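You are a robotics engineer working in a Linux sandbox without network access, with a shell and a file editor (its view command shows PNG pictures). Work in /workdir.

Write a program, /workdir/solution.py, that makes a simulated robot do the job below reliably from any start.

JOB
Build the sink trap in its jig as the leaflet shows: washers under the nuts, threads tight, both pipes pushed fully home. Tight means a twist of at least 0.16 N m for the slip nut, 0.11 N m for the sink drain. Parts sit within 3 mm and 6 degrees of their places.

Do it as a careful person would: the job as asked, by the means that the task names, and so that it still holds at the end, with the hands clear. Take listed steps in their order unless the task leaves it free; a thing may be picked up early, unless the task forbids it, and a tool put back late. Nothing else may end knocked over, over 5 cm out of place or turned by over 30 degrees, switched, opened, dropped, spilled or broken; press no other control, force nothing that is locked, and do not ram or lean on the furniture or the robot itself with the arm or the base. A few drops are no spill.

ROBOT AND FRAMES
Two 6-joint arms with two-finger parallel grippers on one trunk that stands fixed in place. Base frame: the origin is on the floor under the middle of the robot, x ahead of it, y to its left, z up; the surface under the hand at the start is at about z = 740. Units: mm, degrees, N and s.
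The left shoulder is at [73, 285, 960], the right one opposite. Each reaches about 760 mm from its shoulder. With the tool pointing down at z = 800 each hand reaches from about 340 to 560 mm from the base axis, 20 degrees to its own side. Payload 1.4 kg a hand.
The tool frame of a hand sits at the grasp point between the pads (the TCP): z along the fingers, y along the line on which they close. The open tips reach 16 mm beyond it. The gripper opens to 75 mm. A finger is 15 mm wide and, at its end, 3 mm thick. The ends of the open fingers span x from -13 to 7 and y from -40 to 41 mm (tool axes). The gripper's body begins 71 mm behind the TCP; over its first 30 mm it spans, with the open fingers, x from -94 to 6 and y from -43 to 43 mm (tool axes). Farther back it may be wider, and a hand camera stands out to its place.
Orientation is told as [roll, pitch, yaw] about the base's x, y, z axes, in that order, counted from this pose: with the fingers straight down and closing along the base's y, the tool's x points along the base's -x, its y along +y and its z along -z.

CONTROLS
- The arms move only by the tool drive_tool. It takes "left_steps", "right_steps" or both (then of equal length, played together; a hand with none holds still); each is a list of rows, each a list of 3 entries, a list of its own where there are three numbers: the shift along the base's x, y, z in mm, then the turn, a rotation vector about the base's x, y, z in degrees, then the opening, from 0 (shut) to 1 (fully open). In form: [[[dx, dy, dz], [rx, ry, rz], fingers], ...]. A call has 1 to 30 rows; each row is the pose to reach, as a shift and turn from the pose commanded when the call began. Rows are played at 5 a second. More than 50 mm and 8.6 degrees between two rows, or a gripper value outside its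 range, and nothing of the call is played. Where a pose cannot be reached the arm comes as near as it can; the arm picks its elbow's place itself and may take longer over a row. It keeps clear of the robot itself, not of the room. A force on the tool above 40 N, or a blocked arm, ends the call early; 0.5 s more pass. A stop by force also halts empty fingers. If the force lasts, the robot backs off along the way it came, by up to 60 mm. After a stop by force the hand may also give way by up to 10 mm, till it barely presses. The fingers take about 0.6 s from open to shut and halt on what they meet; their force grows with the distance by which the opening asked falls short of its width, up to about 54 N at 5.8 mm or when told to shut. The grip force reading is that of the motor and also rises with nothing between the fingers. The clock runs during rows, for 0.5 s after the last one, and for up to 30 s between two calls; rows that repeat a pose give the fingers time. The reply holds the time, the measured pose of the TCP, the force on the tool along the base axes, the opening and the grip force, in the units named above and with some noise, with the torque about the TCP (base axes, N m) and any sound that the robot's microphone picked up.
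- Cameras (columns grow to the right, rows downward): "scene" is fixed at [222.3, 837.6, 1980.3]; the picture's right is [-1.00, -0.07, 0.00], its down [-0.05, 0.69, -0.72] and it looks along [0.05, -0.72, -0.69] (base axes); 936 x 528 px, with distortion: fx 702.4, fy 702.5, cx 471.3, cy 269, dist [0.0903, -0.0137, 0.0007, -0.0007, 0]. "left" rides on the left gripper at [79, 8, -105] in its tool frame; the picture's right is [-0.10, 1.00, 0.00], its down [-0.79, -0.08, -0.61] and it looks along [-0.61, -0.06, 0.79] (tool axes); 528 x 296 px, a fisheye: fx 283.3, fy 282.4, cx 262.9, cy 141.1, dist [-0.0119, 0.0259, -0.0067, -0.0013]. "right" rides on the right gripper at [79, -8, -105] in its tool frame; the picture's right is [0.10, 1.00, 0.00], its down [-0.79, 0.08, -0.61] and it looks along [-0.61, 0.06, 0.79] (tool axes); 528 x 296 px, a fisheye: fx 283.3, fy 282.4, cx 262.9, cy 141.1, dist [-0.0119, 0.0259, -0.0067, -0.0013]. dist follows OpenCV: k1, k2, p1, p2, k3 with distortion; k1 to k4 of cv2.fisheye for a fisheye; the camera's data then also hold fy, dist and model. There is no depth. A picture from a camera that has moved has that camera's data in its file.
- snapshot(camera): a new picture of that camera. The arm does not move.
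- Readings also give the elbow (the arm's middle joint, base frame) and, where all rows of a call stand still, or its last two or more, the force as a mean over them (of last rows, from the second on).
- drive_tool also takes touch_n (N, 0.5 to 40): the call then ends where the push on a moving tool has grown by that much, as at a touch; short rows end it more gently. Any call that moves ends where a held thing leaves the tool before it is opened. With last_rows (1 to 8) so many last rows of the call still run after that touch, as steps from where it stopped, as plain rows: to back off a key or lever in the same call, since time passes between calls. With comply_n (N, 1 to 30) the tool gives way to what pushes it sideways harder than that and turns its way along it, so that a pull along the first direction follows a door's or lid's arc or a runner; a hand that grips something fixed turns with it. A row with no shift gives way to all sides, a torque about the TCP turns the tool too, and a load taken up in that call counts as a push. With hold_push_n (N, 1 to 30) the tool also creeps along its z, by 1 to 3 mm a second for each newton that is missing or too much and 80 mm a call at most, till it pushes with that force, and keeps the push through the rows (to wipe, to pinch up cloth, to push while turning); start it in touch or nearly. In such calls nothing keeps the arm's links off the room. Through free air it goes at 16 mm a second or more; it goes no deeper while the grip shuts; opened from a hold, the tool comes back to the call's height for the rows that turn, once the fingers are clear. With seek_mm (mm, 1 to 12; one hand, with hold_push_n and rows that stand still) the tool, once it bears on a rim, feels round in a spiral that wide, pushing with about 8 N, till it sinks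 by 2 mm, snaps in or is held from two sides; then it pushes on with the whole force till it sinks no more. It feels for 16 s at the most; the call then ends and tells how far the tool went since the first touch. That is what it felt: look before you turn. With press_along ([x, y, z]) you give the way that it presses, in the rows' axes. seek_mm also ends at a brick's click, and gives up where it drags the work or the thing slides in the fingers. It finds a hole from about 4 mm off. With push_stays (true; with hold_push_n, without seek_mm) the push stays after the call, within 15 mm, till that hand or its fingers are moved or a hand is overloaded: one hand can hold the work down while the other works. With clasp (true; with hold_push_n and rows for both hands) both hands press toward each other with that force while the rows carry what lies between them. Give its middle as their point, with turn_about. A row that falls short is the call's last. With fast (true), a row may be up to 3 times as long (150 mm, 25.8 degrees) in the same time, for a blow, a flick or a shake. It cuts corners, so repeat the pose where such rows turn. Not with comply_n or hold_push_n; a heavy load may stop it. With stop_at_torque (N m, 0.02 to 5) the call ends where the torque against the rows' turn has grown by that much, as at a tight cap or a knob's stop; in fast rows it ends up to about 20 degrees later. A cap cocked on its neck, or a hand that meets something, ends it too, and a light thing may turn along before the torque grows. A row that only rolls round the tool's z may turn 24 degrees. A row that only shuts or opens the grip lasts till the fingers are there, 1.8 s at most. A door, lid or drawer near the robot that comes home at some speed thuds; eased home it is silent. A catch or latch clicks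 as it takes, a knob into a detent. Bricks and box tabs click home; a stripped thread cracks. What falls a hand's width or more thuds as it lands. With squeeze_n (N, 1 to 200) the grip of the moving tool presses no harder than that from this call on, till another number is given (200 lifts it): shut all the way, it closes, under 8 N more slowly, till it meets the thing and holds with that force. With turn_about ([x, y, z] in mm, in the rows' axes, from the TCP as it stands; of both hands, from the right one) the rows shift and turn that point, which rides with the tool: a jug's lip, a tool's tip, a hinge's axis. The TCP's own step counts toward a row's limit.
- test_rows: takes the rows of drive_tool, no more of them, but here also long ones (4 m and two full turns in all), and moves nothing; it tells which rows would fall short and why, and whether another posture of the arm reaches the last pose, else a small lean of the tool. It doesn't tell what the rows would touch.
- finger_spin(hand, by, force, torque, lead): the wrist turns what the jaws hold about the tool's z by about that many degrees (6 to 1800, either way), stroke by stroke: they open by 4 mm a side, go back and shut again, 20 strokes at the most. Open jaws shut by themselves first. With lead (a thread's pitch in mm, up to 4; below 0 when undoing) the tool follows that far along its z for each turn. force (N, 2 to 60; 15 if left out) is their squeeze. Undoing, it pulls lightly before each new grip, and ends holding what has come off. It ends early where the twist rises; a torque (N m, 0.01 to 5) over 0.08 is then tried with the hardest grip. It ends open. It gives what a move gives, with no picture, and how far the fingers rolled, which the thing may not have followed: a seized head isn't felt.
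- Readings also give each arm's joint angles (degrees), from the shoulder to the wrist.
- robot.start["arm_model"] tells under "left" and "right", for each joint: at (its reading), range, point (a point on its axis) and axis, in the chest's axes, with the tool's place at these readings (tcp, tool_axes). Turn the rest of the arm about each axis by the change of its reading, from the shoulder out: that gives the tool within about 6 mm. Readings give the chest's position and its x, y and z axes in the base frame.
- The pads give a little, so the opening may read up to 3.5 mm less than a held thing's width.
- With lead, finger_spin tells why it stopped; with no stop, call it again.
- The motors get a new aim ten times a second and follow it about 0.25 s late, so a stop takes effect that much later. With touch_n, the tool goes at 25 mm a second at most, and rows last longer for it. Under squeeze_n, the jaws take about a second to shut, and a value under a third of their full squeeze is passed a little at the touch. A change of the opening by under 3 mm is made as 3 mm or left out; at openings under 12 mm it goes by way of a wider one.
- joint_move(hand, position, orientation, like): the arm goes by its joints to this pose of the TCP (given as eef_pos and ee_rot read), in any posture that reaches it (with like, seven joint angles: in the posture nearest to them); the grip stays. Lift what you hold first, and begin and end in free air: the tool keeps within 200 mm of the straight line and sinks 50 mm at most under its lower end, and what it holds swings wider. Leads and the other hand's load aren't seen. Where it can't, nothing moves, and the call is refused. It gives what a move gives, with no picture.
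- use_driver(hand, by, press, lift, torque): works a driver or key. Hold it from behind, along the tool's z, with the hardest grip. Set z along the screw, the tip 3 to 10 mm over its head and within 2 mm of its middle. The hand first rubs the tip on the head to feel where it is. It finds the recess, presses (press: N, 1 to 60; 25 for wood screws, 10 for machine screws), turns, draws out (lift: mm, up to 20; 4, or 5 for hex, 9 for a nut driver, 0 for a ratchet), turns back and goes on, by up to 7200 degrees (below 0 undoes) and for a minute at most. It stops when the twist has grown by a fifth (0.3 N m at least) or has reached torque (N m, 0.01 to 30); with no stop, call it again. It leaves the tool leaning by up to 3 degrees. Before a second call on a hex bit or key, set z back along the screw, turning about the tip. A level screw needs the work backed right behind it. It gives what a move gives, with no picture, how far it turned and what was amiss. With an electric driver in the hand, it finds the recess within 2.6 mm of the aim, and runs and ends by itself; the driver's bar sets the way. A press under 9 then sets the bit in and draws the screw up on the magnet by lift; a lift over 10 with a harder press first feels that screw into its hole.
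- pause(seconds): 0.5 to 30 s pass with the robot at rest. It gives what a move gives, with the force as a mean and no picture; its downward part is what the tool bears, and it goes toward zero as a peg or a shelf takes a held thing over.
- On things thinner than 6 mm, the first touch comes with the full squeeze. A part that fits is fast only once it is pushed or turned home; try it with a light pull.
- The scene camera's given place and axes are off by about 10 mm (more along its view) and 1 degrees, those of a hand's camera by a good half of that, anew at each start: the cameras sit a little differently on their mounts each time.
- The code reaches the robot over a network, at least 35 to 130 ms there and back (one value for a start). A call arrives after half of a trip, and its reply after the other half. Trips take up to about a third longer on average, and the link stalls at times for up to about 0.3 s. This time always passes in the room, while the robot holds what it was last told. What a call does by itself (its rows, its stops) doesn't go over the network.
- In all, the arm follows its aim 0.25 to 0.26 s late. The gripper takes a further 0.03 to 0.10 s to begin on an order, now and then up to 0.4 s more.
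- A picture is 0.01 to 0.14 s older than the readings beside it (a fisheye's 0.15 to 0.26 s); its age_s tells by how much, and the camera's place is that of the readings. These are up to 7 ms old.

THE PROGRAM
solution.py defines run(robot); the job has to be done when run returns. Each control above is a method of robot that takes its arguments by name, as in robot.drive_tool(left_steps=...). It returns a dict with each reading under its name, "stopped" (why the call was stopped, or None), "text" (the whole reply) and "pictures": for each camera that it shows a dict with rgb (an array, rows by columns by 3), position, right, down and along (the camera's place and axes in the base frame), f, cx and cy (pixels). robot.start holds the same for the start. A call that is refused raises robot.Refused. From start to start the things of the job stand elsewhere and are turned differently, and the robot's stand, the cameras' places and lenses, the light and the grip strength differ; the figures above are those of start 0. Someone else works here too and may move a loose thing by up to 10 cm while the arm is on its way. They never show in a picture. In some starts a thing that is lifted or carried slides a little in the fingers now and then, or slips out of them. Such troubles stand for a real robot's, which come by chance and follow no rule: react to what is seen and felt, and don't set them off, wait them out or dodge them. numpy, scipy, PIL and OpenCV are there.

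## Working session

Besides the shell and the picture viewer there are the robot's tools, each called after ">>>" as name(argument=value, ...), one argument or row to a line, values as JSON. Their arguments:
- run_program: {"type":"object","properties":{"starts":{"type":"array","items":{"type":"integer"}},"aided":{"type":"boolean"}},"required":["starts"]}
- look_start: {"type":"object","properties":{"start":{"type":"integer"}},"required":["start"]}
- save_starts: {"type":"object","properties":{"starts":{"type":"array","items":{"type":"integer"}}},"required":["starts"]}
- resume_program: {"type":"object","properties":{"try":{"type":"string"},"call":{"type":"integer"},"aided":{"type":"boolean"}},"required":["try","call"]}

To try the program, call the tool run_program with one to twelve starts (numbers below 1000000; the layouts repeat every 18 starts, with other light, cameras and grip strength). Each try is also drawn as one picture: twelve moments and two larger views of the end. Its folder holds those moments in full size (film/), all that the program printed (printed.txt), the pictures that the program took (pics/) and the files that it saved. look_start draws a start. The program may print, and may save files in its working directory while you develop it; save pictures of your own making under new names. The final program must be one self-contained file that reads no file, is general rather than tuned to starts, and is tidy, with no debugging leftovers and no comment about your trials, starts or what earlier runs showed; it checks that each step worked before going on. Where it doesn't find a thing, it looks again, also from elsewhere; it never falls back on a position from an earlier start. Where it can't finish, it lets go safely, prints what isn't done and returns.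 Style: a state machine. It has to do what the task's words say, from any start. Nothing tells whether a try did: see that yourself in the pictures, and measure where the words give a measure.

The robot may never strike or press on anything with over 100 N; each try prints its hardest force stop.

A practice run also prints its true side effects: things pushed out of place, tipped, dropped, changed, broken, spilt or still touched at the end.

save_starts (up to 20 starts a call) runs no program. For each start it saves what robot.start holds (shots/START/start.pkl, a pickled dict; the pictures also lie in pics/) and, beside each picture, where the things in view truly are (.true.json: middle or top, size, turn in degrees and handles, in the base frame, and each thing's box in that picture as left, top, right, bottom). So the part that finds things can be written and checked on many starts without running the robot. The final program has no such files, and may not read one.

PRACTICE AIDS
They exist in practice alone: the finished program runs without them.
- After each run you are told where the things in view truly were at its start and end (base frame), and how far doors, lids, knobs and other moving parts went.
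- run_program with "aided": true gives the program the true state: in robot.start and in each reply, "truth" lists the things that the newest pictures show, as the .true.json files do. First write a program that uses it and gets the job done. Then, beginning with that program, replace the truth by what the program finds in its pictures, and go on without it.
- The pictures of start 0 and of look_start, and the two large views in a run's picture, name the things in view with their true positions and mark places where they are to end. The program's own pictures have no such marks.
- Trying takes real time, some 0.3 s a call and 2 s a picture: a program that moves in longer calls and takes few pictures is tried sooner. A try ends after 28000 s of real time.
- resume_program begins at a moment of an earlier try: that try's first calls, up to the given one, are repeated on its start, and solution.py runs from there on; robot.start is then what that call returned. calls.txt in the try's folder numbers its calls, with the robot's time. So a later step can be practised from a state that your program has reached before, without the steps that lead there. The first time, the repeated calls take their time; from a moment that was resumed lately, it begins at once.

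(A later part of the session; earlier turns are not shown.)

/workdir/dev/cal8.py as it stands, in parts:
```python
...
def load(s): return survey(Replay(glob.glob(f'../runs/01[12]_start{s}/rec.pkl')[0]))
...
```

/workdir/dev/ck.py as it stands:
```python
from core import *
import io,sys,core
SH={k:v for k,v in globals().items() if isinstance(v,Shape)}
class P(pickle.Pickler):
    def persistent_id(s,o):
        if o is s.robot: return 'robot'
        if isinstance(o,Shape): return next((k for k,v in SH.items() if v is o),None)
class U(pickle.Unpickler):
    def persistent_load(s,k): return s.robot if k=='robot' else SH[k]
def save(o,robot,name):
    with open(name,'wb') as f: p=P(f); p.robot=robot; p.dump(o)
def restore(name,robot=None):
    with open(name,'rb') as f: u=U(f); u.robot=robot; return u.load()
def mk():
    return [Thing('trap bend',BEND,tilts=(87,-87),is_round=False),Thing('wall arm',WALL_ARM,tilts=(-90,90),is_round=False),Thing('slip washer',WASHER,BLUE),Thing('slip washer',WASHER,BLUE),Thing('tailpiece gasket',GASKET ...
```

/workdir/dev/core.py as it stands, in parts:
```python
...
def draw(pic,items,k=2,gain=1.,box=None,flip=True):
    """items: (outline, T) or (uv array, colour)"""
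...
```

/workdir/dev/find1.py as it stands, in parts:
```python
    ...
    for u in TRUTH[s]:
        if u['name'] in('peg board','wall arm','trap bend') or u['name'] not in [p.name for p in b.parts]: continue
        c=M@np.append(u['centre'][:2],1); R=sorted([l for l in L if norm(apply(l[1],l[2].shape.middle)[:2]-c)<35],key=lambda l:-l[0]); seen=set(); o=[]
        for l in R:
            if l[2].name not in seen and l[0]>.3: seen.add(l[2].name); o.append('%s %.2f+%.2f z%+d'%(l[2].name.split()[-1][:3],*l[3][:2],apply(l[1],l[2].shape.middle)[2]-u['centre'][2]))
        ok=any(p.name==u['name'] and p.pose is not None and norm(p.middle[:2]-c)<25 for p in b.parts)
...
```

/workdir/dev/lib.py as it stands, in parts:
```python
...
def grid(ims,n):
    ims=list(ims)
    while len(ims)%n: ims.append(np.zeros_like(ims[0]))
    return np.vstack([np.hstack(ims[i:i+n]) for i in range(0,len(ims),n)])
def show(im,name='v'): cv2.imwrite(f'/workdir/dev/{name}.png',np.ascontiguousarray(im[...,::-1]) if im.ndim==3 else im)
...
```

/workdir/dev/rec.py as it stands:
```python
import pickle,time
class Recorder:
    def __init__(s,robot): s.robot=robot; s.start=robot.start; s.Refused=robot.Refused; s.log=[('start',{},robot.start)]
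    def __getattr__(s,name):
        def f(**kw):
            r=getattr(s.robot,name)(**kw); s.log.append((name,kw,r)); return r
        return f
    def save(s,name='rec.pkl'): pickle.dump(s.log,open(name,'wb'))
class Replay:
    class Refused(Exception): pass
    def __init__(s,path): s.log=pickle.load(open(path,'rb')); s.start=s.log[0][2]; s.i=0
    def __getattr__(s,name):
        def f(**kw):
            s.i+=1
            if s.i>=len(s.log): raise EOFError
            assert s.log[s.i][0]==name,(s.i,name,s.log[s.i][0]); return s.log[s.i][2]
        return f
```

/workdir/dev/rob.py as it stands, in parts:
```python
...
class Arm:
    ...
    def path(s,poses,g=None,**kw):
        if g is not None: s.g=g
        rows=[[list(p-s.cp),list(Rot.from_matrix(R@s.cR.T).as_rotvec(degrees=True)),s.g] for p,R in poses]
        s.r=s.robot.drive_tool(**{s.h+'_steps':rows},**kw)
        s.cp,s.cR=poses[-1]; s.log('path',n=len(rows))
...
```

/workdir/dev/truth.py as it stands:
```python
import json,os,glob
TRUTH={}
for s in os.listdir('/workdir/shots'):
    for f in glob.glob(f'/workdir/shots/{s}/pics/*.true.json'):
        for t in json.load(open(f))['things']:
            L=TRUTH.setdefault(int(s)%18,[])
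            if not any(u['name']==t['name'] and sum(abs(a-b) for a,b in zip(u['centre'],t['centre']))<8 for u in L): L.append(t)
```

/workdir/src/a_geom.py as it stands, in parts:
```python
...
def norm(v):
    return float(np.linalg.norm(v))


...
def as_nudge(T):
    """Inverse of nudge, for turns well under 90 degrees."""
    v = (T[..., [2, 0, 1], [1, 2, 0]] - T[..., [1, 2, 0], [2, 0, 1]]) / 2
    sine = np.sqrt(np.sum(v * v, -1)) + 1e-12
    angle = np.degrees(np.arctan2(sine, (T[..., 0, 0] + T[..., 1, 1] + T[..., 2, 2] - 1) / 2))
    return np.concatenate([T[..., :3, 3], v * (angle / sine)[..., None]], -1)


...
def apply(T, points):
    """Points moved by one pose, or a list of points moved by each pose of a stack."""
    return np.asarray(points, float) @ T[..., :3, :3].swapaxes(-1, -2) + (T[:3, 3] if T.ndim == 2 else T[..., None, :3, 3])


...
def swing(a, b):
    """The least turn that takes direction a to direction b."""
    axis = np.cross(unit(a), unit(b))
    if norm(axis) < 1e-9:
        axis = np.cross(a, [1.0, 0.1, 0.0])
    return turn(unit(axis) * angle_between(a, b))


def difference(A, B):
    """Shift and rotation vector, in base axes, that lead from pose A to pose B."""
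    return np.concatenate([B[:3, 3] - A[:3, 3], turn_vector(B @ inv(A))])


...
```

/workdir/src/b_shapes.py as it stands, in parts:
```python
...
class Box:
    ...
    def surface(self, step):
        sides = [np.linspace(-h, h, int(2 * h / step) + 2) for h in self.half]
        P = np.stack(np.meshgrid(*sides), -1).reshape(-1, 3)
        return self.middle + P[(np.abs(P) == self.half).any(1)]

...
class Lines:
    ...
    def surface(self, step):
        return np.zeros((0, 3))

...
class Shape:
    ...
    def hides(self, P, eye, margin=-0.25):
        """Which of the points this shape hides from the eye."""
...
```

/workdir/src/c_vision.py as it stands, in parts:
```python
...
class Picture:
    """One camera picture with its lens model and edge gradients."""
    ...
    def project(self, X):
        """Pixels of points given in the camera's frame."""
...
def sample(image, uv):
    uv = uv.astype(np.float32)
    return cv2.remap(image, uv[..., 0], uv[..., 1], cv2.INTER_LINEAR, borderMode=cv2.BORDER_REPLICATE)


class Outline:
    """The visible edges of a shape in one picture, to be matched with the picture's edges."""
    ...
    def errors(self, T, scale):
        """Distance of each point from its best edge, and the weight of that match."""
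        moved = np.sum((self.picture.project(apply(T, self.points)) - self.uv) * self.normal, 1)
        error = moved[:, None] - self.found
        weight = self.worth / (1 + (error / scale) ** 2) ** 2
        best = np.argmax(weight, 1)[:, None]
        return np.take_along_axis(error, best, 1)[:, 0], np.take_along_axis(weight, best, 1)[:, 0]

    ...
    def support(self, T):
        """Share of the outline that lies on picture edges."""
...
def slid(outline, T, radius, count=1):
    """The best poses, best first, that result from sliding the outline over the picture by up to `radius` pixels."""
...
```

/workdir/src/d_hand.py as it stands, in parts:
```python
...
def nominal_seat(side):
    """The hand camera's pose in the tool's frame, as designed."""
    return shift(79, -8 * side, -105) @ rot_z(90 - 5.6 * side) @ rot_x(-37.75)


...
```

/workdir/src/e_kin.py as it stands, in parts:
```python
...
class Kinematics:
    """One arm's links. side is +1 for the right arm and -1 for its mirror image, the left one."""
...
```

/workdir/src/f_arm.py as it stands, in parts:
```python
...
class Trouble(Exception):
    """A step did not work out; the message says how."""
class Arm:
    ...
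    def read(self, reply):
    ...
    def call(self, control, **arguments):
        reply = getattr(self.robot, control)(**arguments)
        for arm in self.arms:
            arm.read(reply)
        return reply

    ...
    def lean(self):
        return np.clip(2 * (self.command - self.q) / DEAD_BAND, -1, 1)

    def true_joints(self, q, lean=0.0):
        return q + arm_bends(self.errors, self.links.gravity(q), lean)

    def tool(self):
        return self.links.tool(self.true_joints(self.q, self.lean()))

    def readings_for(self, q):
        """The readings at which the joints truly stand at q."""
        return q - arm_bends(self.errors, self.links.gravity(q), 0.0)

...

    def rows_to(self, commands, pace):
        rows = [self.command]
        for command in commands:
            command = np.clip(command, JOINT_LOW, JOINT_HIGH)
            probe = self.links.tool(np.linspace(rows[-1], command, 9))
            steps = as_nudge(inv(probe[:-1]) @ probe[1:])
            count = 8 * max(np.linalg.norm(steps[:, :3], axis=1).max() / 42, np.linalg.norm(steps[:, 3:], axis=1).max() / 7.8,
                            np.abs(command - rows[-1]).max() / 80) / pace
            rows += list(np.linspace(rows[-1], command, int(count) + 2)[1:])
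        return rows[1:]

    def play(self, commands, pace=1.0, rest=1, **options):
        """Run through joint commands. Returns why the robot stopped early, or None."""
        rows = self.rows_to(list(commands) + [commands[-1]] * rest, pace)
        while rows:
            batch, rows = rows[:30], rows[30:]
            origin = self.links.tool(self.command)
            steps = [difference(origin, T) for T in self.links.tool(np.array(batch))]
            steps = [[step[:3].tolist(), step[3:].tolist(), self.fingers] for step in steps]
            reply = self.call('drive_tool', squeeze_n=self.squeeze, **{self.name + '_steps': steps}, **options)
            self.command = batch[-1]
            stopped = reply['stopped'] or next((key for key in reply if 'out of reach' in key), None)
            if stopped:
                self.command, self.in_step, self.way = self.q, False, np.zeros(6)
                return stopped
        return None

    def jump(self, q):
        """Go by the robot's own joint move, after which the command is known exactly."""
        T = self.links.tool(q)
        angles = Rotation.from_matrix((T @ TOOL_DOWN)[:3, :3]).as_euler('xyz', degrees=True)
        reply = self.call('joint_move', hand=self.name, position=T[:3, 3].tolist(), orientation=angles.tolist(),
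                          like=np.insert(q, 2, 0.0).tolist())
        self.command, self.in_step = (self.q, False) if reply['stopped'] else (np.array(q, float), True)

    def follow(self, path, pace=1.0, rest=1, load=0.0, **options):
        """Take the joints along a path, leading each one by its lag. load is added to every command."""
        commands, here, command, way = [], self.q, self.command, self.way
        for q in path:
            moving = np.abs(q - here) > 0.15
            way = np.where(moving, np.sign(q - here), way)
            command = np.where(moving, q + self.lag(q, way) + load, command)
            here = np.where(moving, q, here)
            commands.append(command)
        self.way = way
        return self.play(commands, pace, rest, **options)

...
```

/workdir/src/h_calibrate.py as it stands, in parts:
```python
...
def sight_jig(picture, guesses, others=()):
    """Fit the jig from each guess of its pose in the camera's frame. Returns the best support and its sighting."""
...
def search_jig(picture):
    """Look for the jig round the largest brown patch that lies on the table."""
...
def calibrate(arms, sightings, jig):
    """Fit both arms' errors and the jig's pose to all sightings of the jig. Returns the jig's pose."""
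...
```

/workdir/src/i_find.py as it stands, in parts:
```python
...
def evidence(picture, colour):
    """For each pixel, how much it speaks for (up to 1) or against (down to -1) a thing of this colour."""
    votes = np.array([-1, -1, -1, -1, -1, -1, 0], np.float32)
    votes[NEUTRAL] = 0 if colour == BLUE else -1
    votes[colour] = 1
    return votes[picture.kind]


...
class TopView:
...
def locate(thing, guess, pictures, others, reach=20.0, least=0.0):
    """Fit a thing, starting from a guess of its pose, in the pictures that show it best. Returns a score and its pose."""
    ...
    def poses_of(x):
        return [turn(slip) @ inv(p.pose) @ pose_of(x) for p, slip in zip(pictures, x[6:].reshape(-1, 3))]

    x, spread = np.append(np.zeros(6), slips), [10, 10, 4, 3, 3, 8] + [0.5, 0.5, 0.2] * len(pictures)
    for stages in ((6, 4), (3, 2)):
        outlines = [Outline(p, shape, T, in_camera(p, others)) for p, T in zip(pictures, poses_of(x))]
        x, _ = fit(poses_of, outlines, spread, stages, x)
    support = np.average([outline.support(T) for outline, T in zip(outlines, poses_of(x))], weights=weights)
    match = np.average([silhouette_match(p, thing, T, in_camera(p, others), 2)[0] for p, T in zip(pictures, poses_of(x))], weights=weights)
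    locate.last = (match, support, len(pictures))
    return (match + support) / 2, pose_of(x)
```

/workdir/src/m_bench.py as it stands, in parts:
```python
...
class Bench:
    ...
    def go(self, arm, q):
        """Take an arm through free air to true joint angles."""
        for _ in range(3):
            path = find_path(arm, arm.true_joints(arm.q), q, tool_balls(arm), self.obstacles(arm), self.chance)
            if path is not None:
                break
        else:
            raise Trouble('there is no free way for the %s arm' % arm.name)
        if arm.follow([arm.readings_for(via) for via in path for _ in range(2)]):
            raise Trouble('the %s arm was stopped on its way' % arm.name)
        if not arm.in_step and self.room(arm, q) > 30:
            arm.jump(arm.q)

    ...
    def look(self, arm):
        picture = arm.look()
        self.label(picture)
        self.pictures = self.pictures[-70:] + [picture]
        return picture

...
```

View /workdir/dev/v.png

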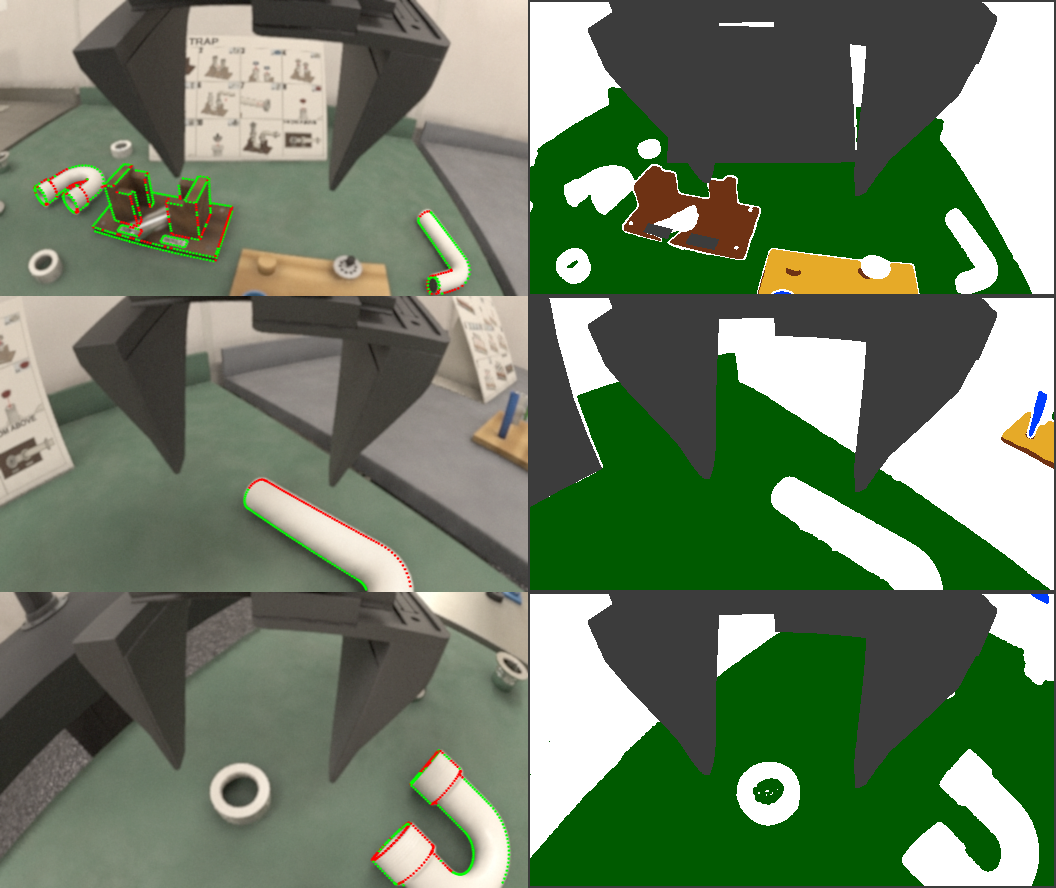

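```bash
cd /workdir/dev; cat > v1.py <<'E'
from ck import *
b=restore('../runs/014_start11/bench.pkl'); ims=[]
for i in (7,11):
    s=b.sightings[i]; p=next(p for p in b.pictures if p.q is s.q); print(s.q,s.lean, norm(s.T[:3,3]))
    o=Outline(p,JIG,s.T); print(o.support(s.T),o.count); ims.append(draw(p,[(o,s.T)],2,box=(p.project(s.T[:3,3]),264,200)))
show(grid(ims,2))
for s in b.sightings[6:12]: print(s.q.round(1),s.lean.round(1))
E
python v1.py; sed -n 34,50p ../runs/014_start11/calls.txt | cut -c1-150
```

```text
[ 25.97  66.2   28.28  76.08  57.5  -98.9 ] [-1. -1.  1. -1. -1. -1.] 313.0746978106402
0.8990654205607477 535
[ 50.75  65.68  28.1   71.02 107.65  16.73] [ 0.6  1.  -1.   1.   1.   1. ] 294.59255912553084
0.8695652173913043 529
[ 61.   72.7  19.3  76.5 126.1 101.3] [-1. -1.  1. -1.  1.  0.]
[ 26.   66.2  28.3  76.1  57.5 -98.9] [-1. -1.  1. -1. -1. -1.]
[ 50.5  19.3 115.5   9.6 102.5  58.4] [ 1. -1.  1. -1.  1.  1.]
[33.4 49.9 60.5 47.6 71.6  5.5] [-0.7  1.  -0.9  1.  -1.  -1. ]
[ 35.8  22.3 111.7  10.   80.  -50.6] [ 1. -1.  1. -1.  1. -1.]
[ 50.8  65.7  28.1  71.  107.7  16.7] [ 0.6  1.  -1.   1.   1.   1. ]
34 46.9 s drive_tool
35 52.2 s drive_tool
36 52.2 s snapshot
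37 58.2 s drive_tool
38 58.2 s snapshot
39 62.1 s drive_tool
40 62.1 s snapshot
41 65.1 s drive_tool
42 65.1 s snapshot
43 67.7 s drive_tool
44 67.8 s snapshot
45 70.7 s drive_tool
46 70.8 s snapshot
47 73.7 s drive_tool
48 73.7 s snapshot
49 79.4 s drive_tool
50 83.0 s drive_tool
```

View /workdir/dev/v.png

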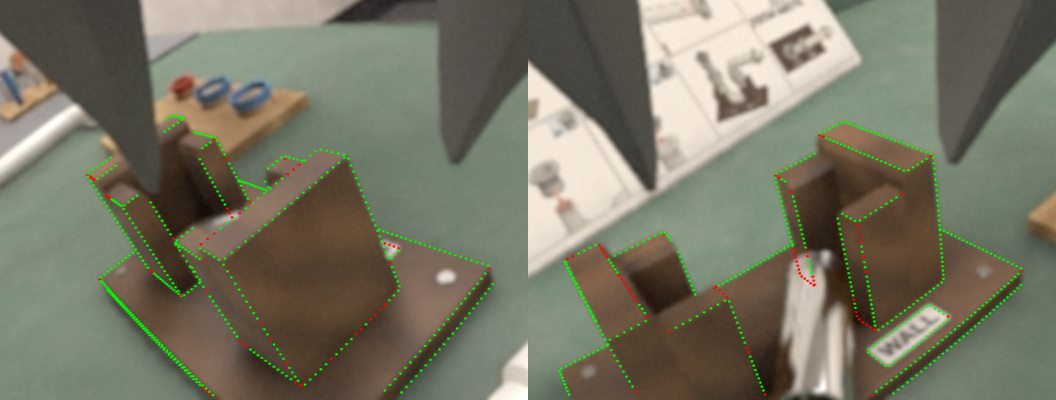

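```bash
cd /workdir/dev; cat > v1.py <<'E'
from ck import *
for st in (11,9,15,17,7,2):
  b=restore(f'../runs/014_start{st}/bench.pkl')
  for a in b.arms:
    P=[p for p in b.pictures if p.arm is a]; S=np.array([as_nudge(inv(nominal_seat(a.side))@inv(a.links.tool(p.q))@p.told) for p in P]); S-=np.median(S,0)
    out=[]
    for s in b.sightings:
        if s.arm is a:
            cam=a.links.tool(a.true_joints(s.q,s.lean))@a.seat; m=as_nudge(inv(cam@s.T)@b.jig.pose); out.append('%d:%.0f'%(s.q[2],norm(s.weights@m)))
    print(st,a.name,np.linalg.norm(S[:,:3],axis=1).max().round(2),' '.join(out),a.errors[:12].round(1))
E
python v1.py
```

```text
11 left 2.09 102:4 19:3 28:22 115:4 60:6 111:2 28:32 [ 2.4 -0.2 -0.4 -5.9  1.3 -0.4  0.  -0.1  0.1  0.5  0.1  0. ]
11 right 1.24 102:3 111:2 102:2 111:2 102:2 34:3 46:3 103:3 101:3 73:1 116:3 147:2 [-1.4 -0.1  0.  -0.9  2.2 -2.3  0.   0.   0.   0.3 -0.4  0. ]
9 left 3.47 102:2 111:3 33:3 23:6 81:5 42:2 85:3 74:2 50:1 [-1.1  0.8 -0.9  2.2 -1.1 -3.8  0.   0.   0.   0.2 -0.9 -0. ]
9 right 1.23 103:2 111:2 111:1 111:2 102:2 40:2 81:1 97:2 150:1 136:1 86:0 45:2 [-0.4 -0.1  0.4 -0.3 -1.5  2.8  0.   0.   0.   0.1 -0.2  0. ]
15 left 1.23 112:5 111:1 111:2 37:2 34:2 72:2 101:3 115:1 34:2 114:2 [ 0.8  0.1 -0.2 -1.5  0.1 -1.   0.   0.  -0.   0.2 -0.2  0. ]
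15 right 1.16 102:1 111:1 111:1 27:2 49:1 97:1 76:1 108:1 28:2 139:2 [-1.1  0.3 -0.2  0.9 -0.6  0.1  0.  -0.   0.  -0.  -0.1 -0. ]
17 left 2.16 111:3 36:6 60:2 91:1 34:3 59:2 50:3 73:1 [-0.5  0.8  0.1  3.4  0.1 -1.3  0.   0.   0.   0.7  0.1  0. ]
17 right 2.82 103:4 112:3 102:1 111:3 103:3 130:5 125:2 79:2 87:2 157:1 68:3 149:3 [-0.6 -0.1  1.   1.7 -0.9  3.6  0.  -0.  -0.1  0.2 -0.1  0. ]
7 left 2.22 103:5 112:4 112:2 111:3 38:5 48:3 97:4 76:2 107:3 32:6 116:3 [-0.3  0.8 -0.4  2.6  0.2 -2.5  0.   0.   0.   0.  -0.5  0. ]
7 right 2.34 102:3 111:2 111:4 30:4 46:3 93:2 82:2 30:34 126:4 66:4 [-0.3  1.6 -1.8  5.1  0.7  3.5  0.   0.   0.  -0.3 -0.5 -0. ]
2 left 1.07 103:3 111:3 112:0 111:3 25:2 78:2 79:2 78:2 39:3 134:1 144:1 [ 0.5 -0.1 -0.  -1.5  1.7  1.7  0.   0.   0.   0.4  0.   0. ]
2 right 0.97 103:3 112:3 111:2 28:2 47:3 98:3 83:3 31:3 66:3 61:4 [-0.2  0.6 -0.7 -0.7  0.1  0.6  0.   0.   0.1  0.5 -0.4  0. ]
```

```bash
cd /workdir/dev; cat > v1.py <<'E'
from ck import *
from rec import *
b=restore(f'../runs/014_start11/bench.pkl'); a=b.arms[0]
P=[p for p in b.pictures if p.arm is a]; S=np.array([as_nudge(inv(nominal_seat(a.side))@inv(a.links.tool(p.q))@p.told) for p in P])
for p,s in list(zip(P,S))[5:14]: print(p.q.round(),s.round(2))
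L=pickle.load(open('../runs/013_start11/rec.pkl','rb'))
for i,(n,kw,r) in enumerate(L):
    if n=='snapshot' and 34<i<52:
        h=kw['camera']; r0=L[i-1][2]; print(i,L[i-1][0],len(L[i-1][1].get(h+'_steps',[])),round(r0['time']-L[i-2][2]['time'],2),round(r['time']-r0['time'],2),np.array(r[h+'_joint angles'])-r0[h+'_joint angles'],np.array(r[h+'_eef_pos'])-r0[h+'_eef_pos'],r['pictures'][h]['age_s'],r[h+'_joint angles'][3])
E
python v1.py
```

```text
[ 60. -15. 111.  62.  90.   0.] [-1.31 -1.27  0.23  0.01 -0.04  0.08]
[ 61.  73.  19.  76. 126. 101.] [-0.25 -0.58 -0.76 -0.02 -0.07 -0.12]
[ 26.  66.  28.  76.  58. -99.] [-1.35 -0.35  0.92  0.08 -0.08  0.05]
[39. 51. 60. 49. 83.  7.] [-1.12 -1.35  0.14 -0.1   0.04  0.09]
[ 51.  19. 115.  10. 103.  58.] [-0.05 -1.43 -0.8  -0.03 -0.06 -0.01]
[33. 50. 60. 48. 72.  6.] [-0.45 -1.36 -0.17 -0.    0.    0.06]
[ 36.  22. 112.  10.  80. -51.] [-1.5  -0.59  0.46  0.03 -0.03  0.08]
[ 51.  66.  28.  71. 108.  17.] [-1.32 -1.36 -0.25 -0.01  0.02  0.05]
[-15.  44.  71.  57.  83.   7.] [-0.35 -2.01 -0.08 -0.02 -0.03  0.03]Traceback (most recent call last):
  File "/workdir/dev/v1.py", line 9, in <module>
    h=kw['camera']; r0=L[i-1][2]; print(i,L[i-1][0],len(L[i-1][1].get(h+'_steps',[])),round(r0['time']-L[i-2][2]['time'],2),round(r['time']-r0['time'],2),np.array(r[h+'_joint angles'])-r0[h+'_joint angles'],np.array(r[h+'_eef_pos'])-r0[h+'_eef_pos'],r['pictures'][h]['age_s'],r[h+'_joint angles'][3])
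                                                                                                                                  ~^^^^^^^^
KeyError: 'time'
```

```bash
cd /workdir/dev; cat > v1.py <<'E'
from ck import *
from rec import *
L=pickle.load(open('../runs/013_start11/rec.pkl','rb')); print([k for k in L[36][2]],[k for k in L[35][2] if k not in L[36][2]])
for i,(n,kw,r) in enumerate(L):
    if n=='snapshot' and 34<i<56:
        h=kw['camera']; r0=L[i-1][2]; p=r['pictures'][h]; Q=np.delete(r0[h+'_joint angles'],2); K=Kinematics(1 if h=='right' else -1)
        print(i,len(L[i-1][1].get(h+'_steps',[])),p['age_s'],Q,as_nudge(inv(nominal_seat(K.side))@inv(K.tool(Q))@Picture(p).told)[:3].round(1), r0['stopped'])
print(r['text'][:600]); print(r0['text'][:900])
E
python v1.py
```

```text
['stopped', 'text', 'taken', 'pictures'] ['time', 'left_eef_pos', 'left_ee_rot', 'left_contact_force', 'left_mean force', 'left_torque', 'left_gripper_width', 'left_grip_force', 'left_joint angles', 'left_elbow', 'right_eef_pos', 'right_ee_rot', 'right_contact_force', 'right_mean force', 'right_torque', 'right_gripper_width', 'right_grip_force', 'right_joint angles', 'right_elbow', "left joints allow a turn about the tool's z of", 'chest position', 'chest axes']
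36 23 0.208 [ 52.9  71.1  22.2  68.3 112.1  35.7] [-0.5 -1.9 -0.4] None
38 18 0.203 [  15.9   62.5   36.    78.5   48.7 -100.3] [-1.2 -0.5  0.8] None
40 23 0.204 [ 60.9  27.8  97.   31.1 117.2  77.4] [ 0.1 -1.6 -1. ] None
42 17 0.207 [ 34.9  37.5  84.8  30.3  74.  -54.4] [-1.1 -0.9  0.6] None
44 7 0.21 [ 40.8  59.8  40.2  60.1  84.4 -29.7] [-1.7 -1.3  0.4] None
46 10 0.227 [ 48.   19.4 117.5   6.6  99.8  -0.3] [-1.3 -1.1 -0.3] None
48 7 0.23 [ 47.8  43.7  73.5  37.2 100.9   7.5] [-0.9 -1.2 -0.4] None
51 15 0.256 [18.9 54.9 40.9 84.3 88.3 79.9] [ 0.7 -0.1 -0.7] None
53 22 0.255 [ 22.1  54.6  44.7  81.2  87.  -64.7] [ 0.   0.3 -0.1] None
55 24 0.232 [ 47.2  24.2 104.2  40.3 127.9 108.4] [ 1.  -0.1 -0.9] None
time: 113.6
left_eef_pos: [264.9, 423.5, 1059.6]
left_ee_rot: [-1.5, -19.4, 33.1]
left_contact_force: [0.1, -0.8, 1.0]
left_mean force: [1.17, -0.05, 0.58]
left_torque: [0.03, -0.02, 0.02]
left_gripper_width: 75.2
left_grip_force: 0.0
left_joint angles: [-32.1, -12.6, 0.0, 97.1, 76.0, 88.9, 1.0]
left_elbow: [28.1, 280.0, 1218.2]
right_eef_pos: [294.2, -422.0, 1061.8]
right_ee_rot: [2.8, -24.3, -30.9]
right_contact_force: [0.7, 0.6, -1.4]
right_mean force: [0.39, -0.02, -1.56]
right_torque: [0.0, -0.04, 0.06]
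right_gripper_width: 75.2
right_grip_force: 0.1
right_joint angles: [-29.1, -11.8, 0.0
time: 93.1
left_eef_pos: [266.0, 423.5, 1060.1]
left_ee_rot: [-1.5, -19.6, 33.1]
left_contact_force: [1.4, -0.8, 1.6]
left_mean force: [1.42, -0.47, 1.32]
left_torque: [0.04, -0.04, 0.04]
left_gripper_width: 75.2
left_grip_force: 0.1
left_joint angles: [-31.9, -12.5, 0.0, 97.0, 75.9, 88.9, 1.1]
left_elbow: [28.1, 280.0, 1218.2]
right_eef_pos: [393.7, -41.2, 871.8]
right_ee_rot: [25.9, -30.7, -72.2]
right_contact_force: [2.2, 2.7, -0.9]
right_mean force: [2.7, 2.77, -0.58]
right_torque: [-0.03, 0.09, 0.03]
right_gripper_width: 75.2
right_grip_force: 0.0
right_joint angles: [47.2, 24.2, 0.0, 104.2, 40.3, 127.9, 108.4]
right_elbow: [147.0, -205.9, 1201.1]
right joints allow a turn about the tool's z of: [0.0, -230.0]
chest position: [-0.1, -0.1, 960.0]
chest axes: [[1.0, 0.0, 0.0], [0.0, 1.0, 0.0], [0.0, 0.0, 1.0]]
```

```bash
cd /workdir; cat > solution.py <<'E'
import sys; sys.path.insert(0,'/workdir/dev')
from ck import *
def run(robot):
    b=Bench(robot)
    for a in sorted(b.arms,key=lambda a:abs(a.tool()[1,3])): a.jump(PARKED)
    o=restore('/workdir/runs/014_start11/bench.pkl',robot)
    for k in ('jig','leaflet'): getattr(b,k).pose=getattr(o,k).pose
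    a=b.arms[0]; a.errors=o.arms[0].errors; a.seat=o.arms[0].seat; out=[]
    for q in ([50.5,19.3,115.5,9.6,102.5,58.4],[61,72.7,23,76.5,126.1,101.3],[26,66.2,28.3,76.1,57.5,-98.9],[35.8,22.3,111.7,10,80,-50.6],[50.8,65.7,28.1,71,107.7,16.7],[35.8,22.3,111.7,10,80,-50.6],[50.8,65.7,28.1,71,107.7,16.7]):
        b.go(a,a.true_joints(np.array(q,float))); p1=a.look(); q1=a.q; a.call('pause',seconds=1.5); p2=a.look()
        s1=search_jig(p1); s2=search_jig(p2)
        print((a.command-q1).round(1),(a.q-q1).round(1),difference(s1[1].T,s2[1].T).round(1) if s1[1] and s2[1] else None, as_nudge(inv(p2.pose@s2[1].T)@b.jig.pose).round(1) if s2[1] else None)
E
```

```text
(no output)
```

>>> run_program(
  starts=[11],
)

```text
start 11: the program crashed; ended at 30 s after 16 calls; force stops 0; side effects: none; picture: runs/015_start11/film.png
truly, at the start (base frame, mm): trap bend middle [531.0, 85.0, 760.0], turned -101.0 degrees; slip washer middle [371.0, -303.0, 767.0], turned -91.0 degrees; slip washer middle [369.0, -373.0, 767.0], turned -91.0 degrees; wall flange middle [409.0, 251.0, 748.0], turned -153.0 degrees; tailpiece gasket middle [368.0, -443.0, 767.0], turned -91.0 degrees; drain strainer middle [448.0, -424.0, 771.0], turned -55.0 degrees; slip nut middle [347.0, 16.0, 750.0], turned -165.0 degrees; slip nut middle [710.0, 82.0, 750.0], turned 173.0 degrees; chrome tailpiece middle [482.0, -127.0, 768.0], turned -39.0 degrees; wall arm middle [504.0, -594.0, 756.0], turned 13.0 degrees; sink drain middle [541.0, 382.0, 759.0], turned 150.0 degrees; peg board middle [404.0, -379.0, 757.0], turned -91.0 degrees
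truly, at the end (base frame, mm): trap bend middle [531.0, 85.0, 760.0], turned -101.0 degrees; slip washer middle [371.0, -303.0, 767.0], turned -91.0 degrees; slip washer middle [369.0, -373.0, 767.0], turned -91.0 degrees; tailpiece gasket middle [368.0, -443.0, 767.0], turned -91.0 degrees; drain strainer middle [448.0, -424.0, 771.0], turned -55.0 degrees; slip nut middle [347.0, 16.0, 750.0], turned -165.0 degrees; slip nut middle [710.0, 82.0, 750.0], turned 173.0 degrees; chrome tailpiece middle [482.0, -127.0, 768.0], turned -39.0 degrees; wall arm middle [504.0, -594.0, 756.0], turned 13.0 degrees; sink drain middle [541.0, 382.0, 759.0], turned 150.0 degrees; peg board middle [404.0, -379.0, 757.0], turned -91.0 degrees
[-0.  -0.1  1.5 -1.1  0.6  0.7] [-0.  -0.   0.2 -0.3  0.1  0.2] [ 0.1 -2.6 -2.2  0.4 -0.3  0.4] [-0.5  1.2 -0.6  0.   0.3  0.4]
[ 0.4 -0.6  1.3 -0.4  1.   0.8] [ 0.  -0.   0.5  0.   0.1  0. ] [-35.1  34.9  78.  -26.1  82.7 -26. ] [-8.1 -0.9 -7.2 -0.8  1.   0.4]
[-0.3 -2.8  3.4 -1.9 -0.6 -0.6] [-0.  -0.3  0.7 -0.2  0.  -0.1] [45.6 -1.  37.4  1.3  4.1  2.6] [ -6.4 -20.5  -5.8   1.6   2.7  -0.3]
Traceback (most recent call last):
  File "solution.py", line 10, in run
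    b.go(a,a.true_joints(np.array(q,float))); p1=a.look(); q1=a.q; a.call('pause',seconds=1.5); p2=a.look()
    ~~~~^^^^^^^^^^^^^^^^^^^^^^^^^^^^^^^^^^^^
  File "/workdir/src/m_bench.py", line 49, in go
    raise Trouble('the %s arm was stopped on its way' % arm.name)
core.Trouble: the left arm was stopped on its way
```

```bash
cd /workdir; cat > solution.py <<'E'
import sys; sys.path.insert(0,'/workdir/dev')
from ck import *
from rec import *
def run(robot):
    robot=Recorder(robot); b=Bench(robot)
    for a in sorted(b.arms,key=lambda a:abs(a.tool()[1,3])): a.jump(PARKED)
    a=b.arms[0]
    A,B,C=[np.array(q,float) for q in ([35.8,12.3,111.7,10,80,-50.6],[50.8,62.7,28.1,71,107.7,16.7],[26,63.2,28.3,76.1,57.5,-98.9])]
    for pace in (1,.5,.3):
      a.jump(A)
      for q in (B,C,A):
        t=robot.log[-1][2]['time']; s=a.follow([q,q],pace); q1=a.q; r=robot.log[-1][2]; n=len(robot.log[-1][1]['left_steps']); a.call('pause',seconds=1.0)
        print(pace,n,round(r['time']-t-.2*n,1),(a.command-q1).round(1),(a.q-q1).round(1),s,r.get(s))
        if s: a.jump(q)
E
```

```text
(no output)
```

>>> run_program(
  starts=[11],
)

```text
start 11: the program ran to its end; ended at 71 s after 26 calls; force stops 0; side effects: none; picture: runs/016_start11/film.png
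truly, at the start (base frame, mm): trap bend middle [531.0, 85.0, 760.0], turned -101.0 degrees; slip washer middle [371.0, -303.0, 767.0], turned -91.0 degrees; slip washer middle [369.0, -373.0, 767.0], turned -91.0 degrees; wall flange middle [409.0, 251.0, 748.0], turned -153.0 degrees; tailpiece gasket middle [368.0, -443.0, 767.0], turned -91.0 degrees; drain strainer middle [448.0, -424.0, 771.0], turned -55.0 degrees; slip nut middle [347.0, 16.0, 750.0], turned -165.0 degrees; slip nut middle [710.0, 82.0, 750.0], turned 173.0 degrees; chrome tailpiece middle [482.0, -127.0, 768.0], turned -39.0 degrees; wall arm middle [504.0, -594.0, 756.0], turned 13.0 degrees; sink drain middle [541.0, 382.0, 759.0], turned 150.0 degrees; peg board middle [404.0, -379.0, 757.0], turned -91.0 degrees
truly, at the end (base frame, mm): trap bend middle [531.0, 85.0, 760.0], turned -101.0 degrees; slip washer middle [371.0, -303.0, 767.0], turned -91.0 degrees; slip washer middle [369.0, -373.0, 767.0], turned -91.0 degrees; wall flange middle [409.0, 251.0, 748.0], turned -153.0 degrees; tailpiece gasket middle [368.0, -443.0, 767.0], turned -91.0 degrees; drain strainer middle [448.0, -424.0, 771.0], turned -55.0 degrees; slip nut middle [347.0, 16.0, 750.0], turned -165.0 degrees; slip nut middle [710.0, 82.0, 750.0], turned 173.0 degrees; chrome tailpiece middle [482.0, -127.0, 768.0], turned -39.0 degrees; wall arm middle [504.0, -594.0, 756.0], turned 13.0 degrees; sink drain middle [541.0, 382.0, 759.0], turned 150.0 degrees; peg board middle [404.0, -379.0, 757.0], turned -91.0 degrees
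1 12 0.6 [ 0.2  1.2 -1.1  2.2  0.6  1. ] [ 0.  -0.   0.5  0.  -0.   0. ] None None
1 16 0.6 [-0.2 -0.8 -0.2  0.5 -0.9 -0.9] [ 0.  -0.   0.1 -0.  -0.  -0.1] None None
1 11 1.1 [0. 0. 0. 0. 0. 0.] [ 0. -0.  0. -0.  0.  0.] stopped in row 11 (left hand): the arm was blocked; the commanded pose is now the measured one None
0.5 21 0.5 [ 0.5  2.1 -1.3  2.1  0.9  1. ] [ 0.1 -0.   0.2  0.1  0.   0.1] None None
0.5 30 0.6 [-0.3 -2.3  2.2 -1.6 -0.8 -0.8] [-0.   0.   0.2 -0.1 -0.  -0.1] None None
0.5 20 0.7 [ 0.1 -0.8 -1.8 -0.9  0.3  0.7] [ 0.  -0.1 -0.1 -0.5 -0.   0.1] None None
0.3 3 7.1 [ 0.2  1.4 -0.5  1.1  0.4  0.6] [ 0.   0.  -0.   0.   0.   0.1] None None
0.3 18 7.2 [-0.4 -1.4  1.3 -0.3 -0.6 -0.6] [-0. -0.  0.  0. -0. -0.] None None
0.3 30 0.5 [ 0.4 -1.2  0.8 -1.1  0.8  0.8] [ 0. -0.  0.  0.  0.  0.] None None
```

```bash
cd /workdir/dev; cat > v1.py <<'E'
from ck import *
for st,ai in((11,0),(7,1)):
  b=restore(f'../runs/014_start{st}/bench.pkl'); a=b.arms[ai]; S=[s for s in b.sightings if s.arm is a]
  for drop in S[-6:]:
    J=calibrate(b.arms,[s for s in b.sightings if s is not drop],b.jig.pose); out=[]
    for s in S:
        cam=a.links.tool(a.true_joints(s.q,s.lean))@a.seat; m=as_nudge(inv(cam@s.T)@J); out.append(('[%.0f]' if s is drop else '%.0f')%norm(s.weights@m))
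    print(st,' '.join(out),a.errors[:6].round(1),drop.q.round())
E
python v1.py
```

```text
11 2 [18] 9 3 4 3 41 [ 2.7  1.2 -2.8 -4.3  1.2 -0.9] [ 61.  73.  19.  76. 126. 101.]
11 4 1 [26] 4 7 2 30 [ 2.3 -0.6  0.2 -6.3  1.2 -0.5] [ 26.  66.  28.  76.  58. -99.]
11 4 3 21 [7] 6 2 32 [ 2.5 -0.6  0.1 -6.   1.4 -0.2] [ 51.  19. 115.  10. 103.  58.]
11 3 2 24 4 [20] 1 19 [ 2.3 -0.8  0.  -5.9  1.2 -0.4] [33. 50. 60. 48. 72.  6.]
11 5 4 21 3 5 [4] 32 [ 2.5 -0.3 -0.2 -6.   1.4 -0.4] [ 36.  22. 112.  10.  80. -51.]
11 3 9 17 4 2 2 [39] [ 2.5  0.5 -1.5 -5.2  1.2 -0.6] [ 51.  66.  28.  71. 108.  17.]
7 3 2 4 3 [4] 2 2 34 4 4 [-0.3  1.8 -2.1  5.2  0.7  3.5] [ 48.  55.  46.  63. 108.  98.]
7 3 2 4 4 3 [3] 2 34 3 4 [-0.4  1.7 -2.   5.2  0.7  3.5] [ 30.  30.  93.  23.  68. -81.]
7 3 2 4 4 3 2 [2] 34 4 4 [-0.3  1.6 -1.9  5.1  0.7  3.6] [44. 37. 82. 29. 99. 10.]
7 3 1 4 5 2 2 2 [36] 4 3 [-0.4  1.3 -1.4  4.8  0.7  3.6] [38. 63. 30. 69. 88. 20.]
7 2 2 3 3 3 2 2 35 [6] 4 [-0.3  1.8 -2.   4.9  0.7  3.4] [ 53.   6. 127.   3. 107.  62.]
7 3 2 4 4 3 2 2 33 4 [5] [-0.3  1.8 -2.   5.1  0.6  3.4] [ 24.  46.  66.  46.  59. -27.]
```

```bash
cd /workdir; cat > solution.py <<'E'
import sys; sys.path.insert(0,'/workdir/dev')
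from ck import *
def run(robot):
    b=Bench(robot)
    for a in sorted(b.arms,key=lambda a:abs(a.tool()[1,3])): a.jump(PARKED)
    o=restore('/workdir/runs/014_start7/bench.pkl',robot); b.jig.pose=o.jig.pose
    a=b.arms[1]; a.errors=o.arms[1].errors; a.seat=o.arms[1].seat
    A,B=np.array([44,37,82,29,99,10.]),np.array([38,63,30,69,88,20.]); a.jump(np.array([44,0,100,50,99,10.]))
    def res(p):
        T=inv(p.pose)@b.jig.pose; sup,s=sight_jig(p,[(U,((8,6,4),(3,2))) for U in slid(Outline(p,JIG,T,spacing=5),T,40,2)])
        return round(sup,2),difference(p.tool,b.jig.pose@inv(s.T)@inv(a.seat)).round(1)
    for q,pace in ((A,1),(B,1),(A,.5),(B,.3),(.8*B+.2*A,.3),(B,1)):
        s=a.follow([q,q],pace); p1=a.look(); q1=a.q; a.call('pause',seconds=1.5); p2=a.look()
        print(s,(a.command-q1).round(1),(a.q-q1).round(1),*res(p1),*res(p2))
E
```

```text
(no output)
```

>>> run_program(
  starts=[7],
)

```text
start 7: the program ran to its end; ended at 34 s after 27 calls; force stops 0; side effects: none; picture: runs/017_start7/film.png
truly, at the start (base frame, mm): trap bend middle [442.0, 244.0, 760.0], turned -107.0 degrees; slip washer middle [464.0, -101.0, 767.0], turned -91.0 degrees; slip washer middle [463.0, -171.0, 767.0], turned -91.0 degrees; wall flange middle [434.0, 539.0, 748.0], turned 73.0 degrees; tailpiece gasket middle [462.0, -241.0, 767.0], turned -91.0 degrees; drain strainer middle [585.0, -36.0, 762.0], turned 41.0 degrees; slip nut middle [418.0, 102.0, 750.0], turned 33.0 degrees; slip nut middle [612.0, 270.0, 750.0], turned 45.0 degrees; chrome tailpiece middle [658.0, -102.0, 756.0], turned 16.0 degrees; wall arm middle [552.0, -378.0, 756.0], turned -7.0 degrees; sink drain middle [703.0, 486.0, 759.0], turned 118.0 degrees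; peg board middle [498.0, -177.0, 757.0], turned -91.0 degrees
truly, at the end (base frame, mm): trap bend middle [442.0, 244.0, 760.0], turned -107.0 degrees; slip washer middle [464.0, -101.0, 767.0], turned -91.0 degrees; slip washer middle [463.0, -171.0, 767.0], turned -91.0 degrees; wall flange middle [434.0, 539.0, 748.0], turned 73.0 degrees; tailpiece gasket middle [462.0, -241.0, 767.0], turned -91.0 degrees; drain strainer middle [585.0, -36.0, 762.0], turned 41.0 degrees; slip nut middle [418.0, 102.0, 750.0], turned 33.0 degrees; slip nut middle [612.0, 270.0, 750.0], turned 45.0 degrees; chrome tailpiece middle [658.0, -102.0, 756.0], turned 16.0 degrees; wall arm middle [552.0, -378.0, 756.0], turned -7.0 degrees; sink drain middle [703.0, 486.0, 759.0], turned 118.0 degrees; peg board middle [498.0, -177.0, 757.0], turned -91.0 degrees; trap leaflet middle [825.0, 26.0, 873.0], turned -88.0 degrees
None [ 0.3  1.1 -1.2 -0.8  0.6  0.7] [ 0.   0.  -0.1  0.   0.1  0. ] 0.85 [ 0.2 -0.4 -0.9  0.3 -0.4  0.2] 0.86 [ 0.3 -0.4 -1.   0.4 -0.4  0.2]
None [-0.3  1.3 -1.4  0.6 -0.8  0.7] [ 0.  -0.  -0.6  0.1 -0.   0. ] 0.88 [ -9.9  -8.  -17.4  -2.4   2.8   0.1] 0.86 [-1.  -1.1  0.7 -0.2 -0.4  0. ]
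None [ 0.4 -2.   1.1 -0.9  0.8 -0.6] [ 0.  -0.   0.  -0.1  0.  -0. ] 0.84 [ 0.3 -0.3 -1.7  0.4 -0.4  0.3] 0.86 [ 0.5 -0.3 -1.6  0.4 -0.5  0.3]
None [-0.3  2.3 -3.3  1.9 -0.7  0.8] [-0. -0. -0. -0.  0. -0.] 0.85 [-0.2 -0.4  0.7 -0.1 -0.3  0.1] 0.86 [-0.1 -0.4  0.7 -0.1 -0.2  0.1]
None [ 0.3 -2.6  1.8 -1.5  0.7 -0.6] [ 0.  -0.   0.  -0.1 -0.  -0. ] 0.85 [ 1.1  0.9  0.2  0.1 -0.2  0.3] 0.86 [ 1.3  1.   0.2  0.2 -0.3  0.3]
None [-0.2  0.7 -0.5  0.3 -0.7  0.9] [ 0.   0.2 -0.8  0.3 -0.   0. ] 0.9 [ -7.1  -5.9 -11.6  -1.7   1.9   0.1] 0.85 [-1.2 -1.4  0.3 -0.  -0.4  0.1]
```

```bash
cd /workdir; python - <<'E'
s=open('src/f_arm.py').read()
a=s.index("    def rows_to"); b=s.index("    def play")
s=s[:a]+'''    def row_count(self, a, b):
        """How many rows it takes at least to go from one set of joint angles to another."""
        probe = self.links.tool(np.linspace(a, b, 9))
        steps = as_nudge(inv(probe[:-1]) @ probe[1:])
        return 8 * max(np.linalg.norm(steps[:, :3], axis=1).max() / 42, np.linalg.norm(steps[:, 3:], axis=1).max() / 7.8,
                       np.abs(b - a).max() / 80)

    def rows_to(self, commands):
        rows = [self.command]
        for command in np.clip(commands, JOINT_LOW, JOINT_HIGH):
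            rows += list(np.linspace(rows[-1], command, int(self.row_count(rows[-1], command)) + 2)[1:])
        return rows[1:]

    def eased(self, a, b):
        """The way from a to b, begun and ended gently, so that the arm does not swing."""
        count = self.row_count(a, b)
        speeds = np.sin(np.linspace(0, np.pi, int(1.15 * count + 2.2 * np.sqrt(count)) + 4)[1:-1]) ** 1.5
        speeds = np.minimum(speeds, 0.8 if count > 8 else 1.0)
        return list(a + np.outer(np.cumsum(speeds) / speeds.sum(), b - a))

'''+s[b:]
s=s.replace("def play(self, commands, pace=1.0, rest=1, **options):","def play(self, commands, rest=1, **options):").replace("* rest, pace)","* rest)")
s=s.replace("def follow(self, path, pace=1.0, rest=1,","def follow(self, path, rest=1,").replace("self.play(commands, pace, rest, **options)","self.play(commands, rest, **options)")
s=s.replace('''            batch, rows = rows[:30], rows[30:]''','''            batch, rows = rows[:30], rows[30:]''')
open('src/f_arm.py','w').write(s)
s=open('src/m_bench.py').read()
s=s.replace('''        if arm.follow([arm.readings_for(via) for via in path for _ in range(2)]):
            raise Trouble('the %s arm was stopped on its way' % arm.name)
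''','''        for via in path:
            if arm.follow(arm.eased(arm.q, arm.readings_for(via)), rest=int(via is path[-1])):
                raise Trouble('the %s arm was stopped on its way' % arm.name)
''')
open('src/m_bench.py','w').write(s)
s=open('src/i_find.py').read()
s=s.replace('''    return votes[picture.kind]''','''    if colour != NEUTRAL:
        return votes[picture.kind]
    return cv2.erode(votes[picture.kind], np.ones((3, 3), np.uint8))  # white bleeds into its darker surroundings''')
s=s.replace('''    locate.last = (match, support, len(pictures))
''','''    L=[]
    for p, T in zip(pictures, poses_of(x)):
        g=np.log(p.rgb[...,1]+4.); ref=np.median(g[p.kind==TABLE]); P=shape.surface(3.0); P=P[~shape.hides(P,inv(T)[:3,3])]; v=sample(g.astype(np.float32),p.project(apply(T,P))[None])[0]-ref; L.append(np.percentile(v,[20,50,80]))
    locate.last = (match, support, np.average(L,0,weights))
''')
open('src/i_find.py','w').write(s)
E
cd dev; sed -i "s/apply(l\[1\],l\[2\].shape.middle)\[2\]-u\['centre'\]\[2\]))/apply(l[1],l[2].shape.middle)[2]-u['centre'][2])+(str(l[3][2].round(1)) if l[2].name==u['name'] else ''))/; s/in('peg board',/in('slip washer','tailpiece gasket','peg board',/" find1.py; python find1.py 7 9  > a.txt & python find1.py 15 17 2 > b.txt; wait; cat a.txt b.txt
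```

```text
7 board 0.60 0.67
   fla ok fla 0.48+0.73 z-3[-0.4 -0.   0.3] | nut 0.40+0.62 z-4 | str 0.31+0.42 z+20
   str BAD 
   nut ok nut 0.70+0.77 z+3[0.1 0.5 0.8] | fla 0.65+0.50 z+2 | dra 0.39+0.41 z+0
   nut ok nut 0.82+0.80 z+4[0.1 0.4 0.7] | fla 0.62+0.48 z+0 | dra 0.50+0.41 z-12
   tai BAD tai 0.52+0.46 z+2[-0.2  0.1  0.4] | str 0.32+0.29 z+1
   dra ok dra 0.54+0.88 z+1[-0.6 -0.3  0.4] | fla 0.34+0.51 z+4 | nut 0.45+0.40 z+9
  time 11
9 board 0.59 0.72
   fla ok fla 0.43+0.67 z-1[-0.6 -0.1  0.3] | nut 0.38+0.44 z+0 | dra 0.33+0.36 z-6
   str ok str 0.59+0.85 z-2[-0.8 -0.4  0.1] | was 0.21+0.48 z-9 | fla 0.29+0.37 z-2
   nut ok nut 0.79+0.83 z-2[0.  0.3 0.7] | fla 0.68+0.53 z-3 | dra 0.50+0.30 z-12
   nut ok nut 0.75+0.62 z-4[0.1 0.4 0.8] | fla 0.68+0.51 z-2 | dra 0.52+0.45 z-14
   tai BAD tai 0.41+0.51 z+0[-1.  -0.6  0.2] | str 0.26+0.35 z+2
   dra BAD dra 0.45+0.61 z+0[-0.5 -0.   0.4] | fla 0.42+0.49 z+9 | str 0.31+0.41 z+11
  time 10
15 board 0.59 0.67
   fla ok fla 0.50+0.77 z-2[-0.4  0.   0.3] | nut 0.46+0.67 z-2 | was 0.13+0.61 z+2
   str ok str 0.73+0.85 z-1[-0.6 -0.3  0.2] | was 0.17+0.51 z-5
   nut ok nut 0.81+0.78 z+0[-0.3  0.1  0.7] | fla 0.71+0.59 z+0 | dra 0.48+0.47 z-13
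   nut ok nut 0.81+0.88 z+1[-0.1  0.3  0.8] | fla 0.75+0.56 z+0 | dra 0.48+0.44 z-11
   tai BAD tai 0.47+0.39 z+2[-0.8 -0.2  0.3] | str 0.37+0.30 z+2
   dra ok dra 0.42+0.87 z+0[-0.5 -0.1  0.4] | fla 0.36+0.43 z+10 | nut 0.30+0.39 z+6
  time 11
17 board 0.53 0.68
   fla ok fla 0.48+0.64 z-7[-0.5 -0.   0.3] | nut 0.35+0.34 z-1
   str ok str 0.87+0.92 z-3[-0.6 -0.1  0.3]
   nut ok nut 0.80+0.80 z-3[-0.2  0.2  0.7] | fla 0.67+0.53 z-2 | dra 0.48+0.31 z-7
   nut ok nut 0.81+0.83 z-1[-0.1  0.2  0.7] | fla 0.60+0.50 z-4 | dra 0.54+0.32 z-13
   tai BAD tai 0.47+0.61 z+0[-0.3  0.   0.3] | str 0.32+0.42 z+0
   dra ok dra 0.64+0.90 z-1[-0.6 -0.2  0.2] | nut 0.40+0.34 z+13 | fla 0.33+0.39 z-1
  time 10
2 board 0.51 0.60
   fla BAD fla 0.50+0.60 z+0[-0.4 -0.1  0.3] | nut 0.48+0.53 z+2 | dra 0.34+0.49 z-14
   str ok str 0.70+0.79 z+0[-0.6 -0.2  0.2] | was 0.18+0.47 z-4 | tai 0.27+0.35 z+2
   nut ok nut 0.73+0.68 z+1[0.2 0.5 0.8] | fla 0.75+0.53 z-1 | dra 0.50+0.43 z-14
   nut ok nut 0.68+0.86 z+4[-0.   0.3  0.7] | fla 0.62+0.47 z+3 | dra 0.50+0.54 z-9
   tai BAD tai 0.46+0.51 z+3[-0.3 -0.   0.3]
   dra ok dra 0.50+0.64 z+0[-0.5 -0.1  0.4] | fla 0.50+0.52 z+14 | str 0.31+0.39 z+7
  time 10
```

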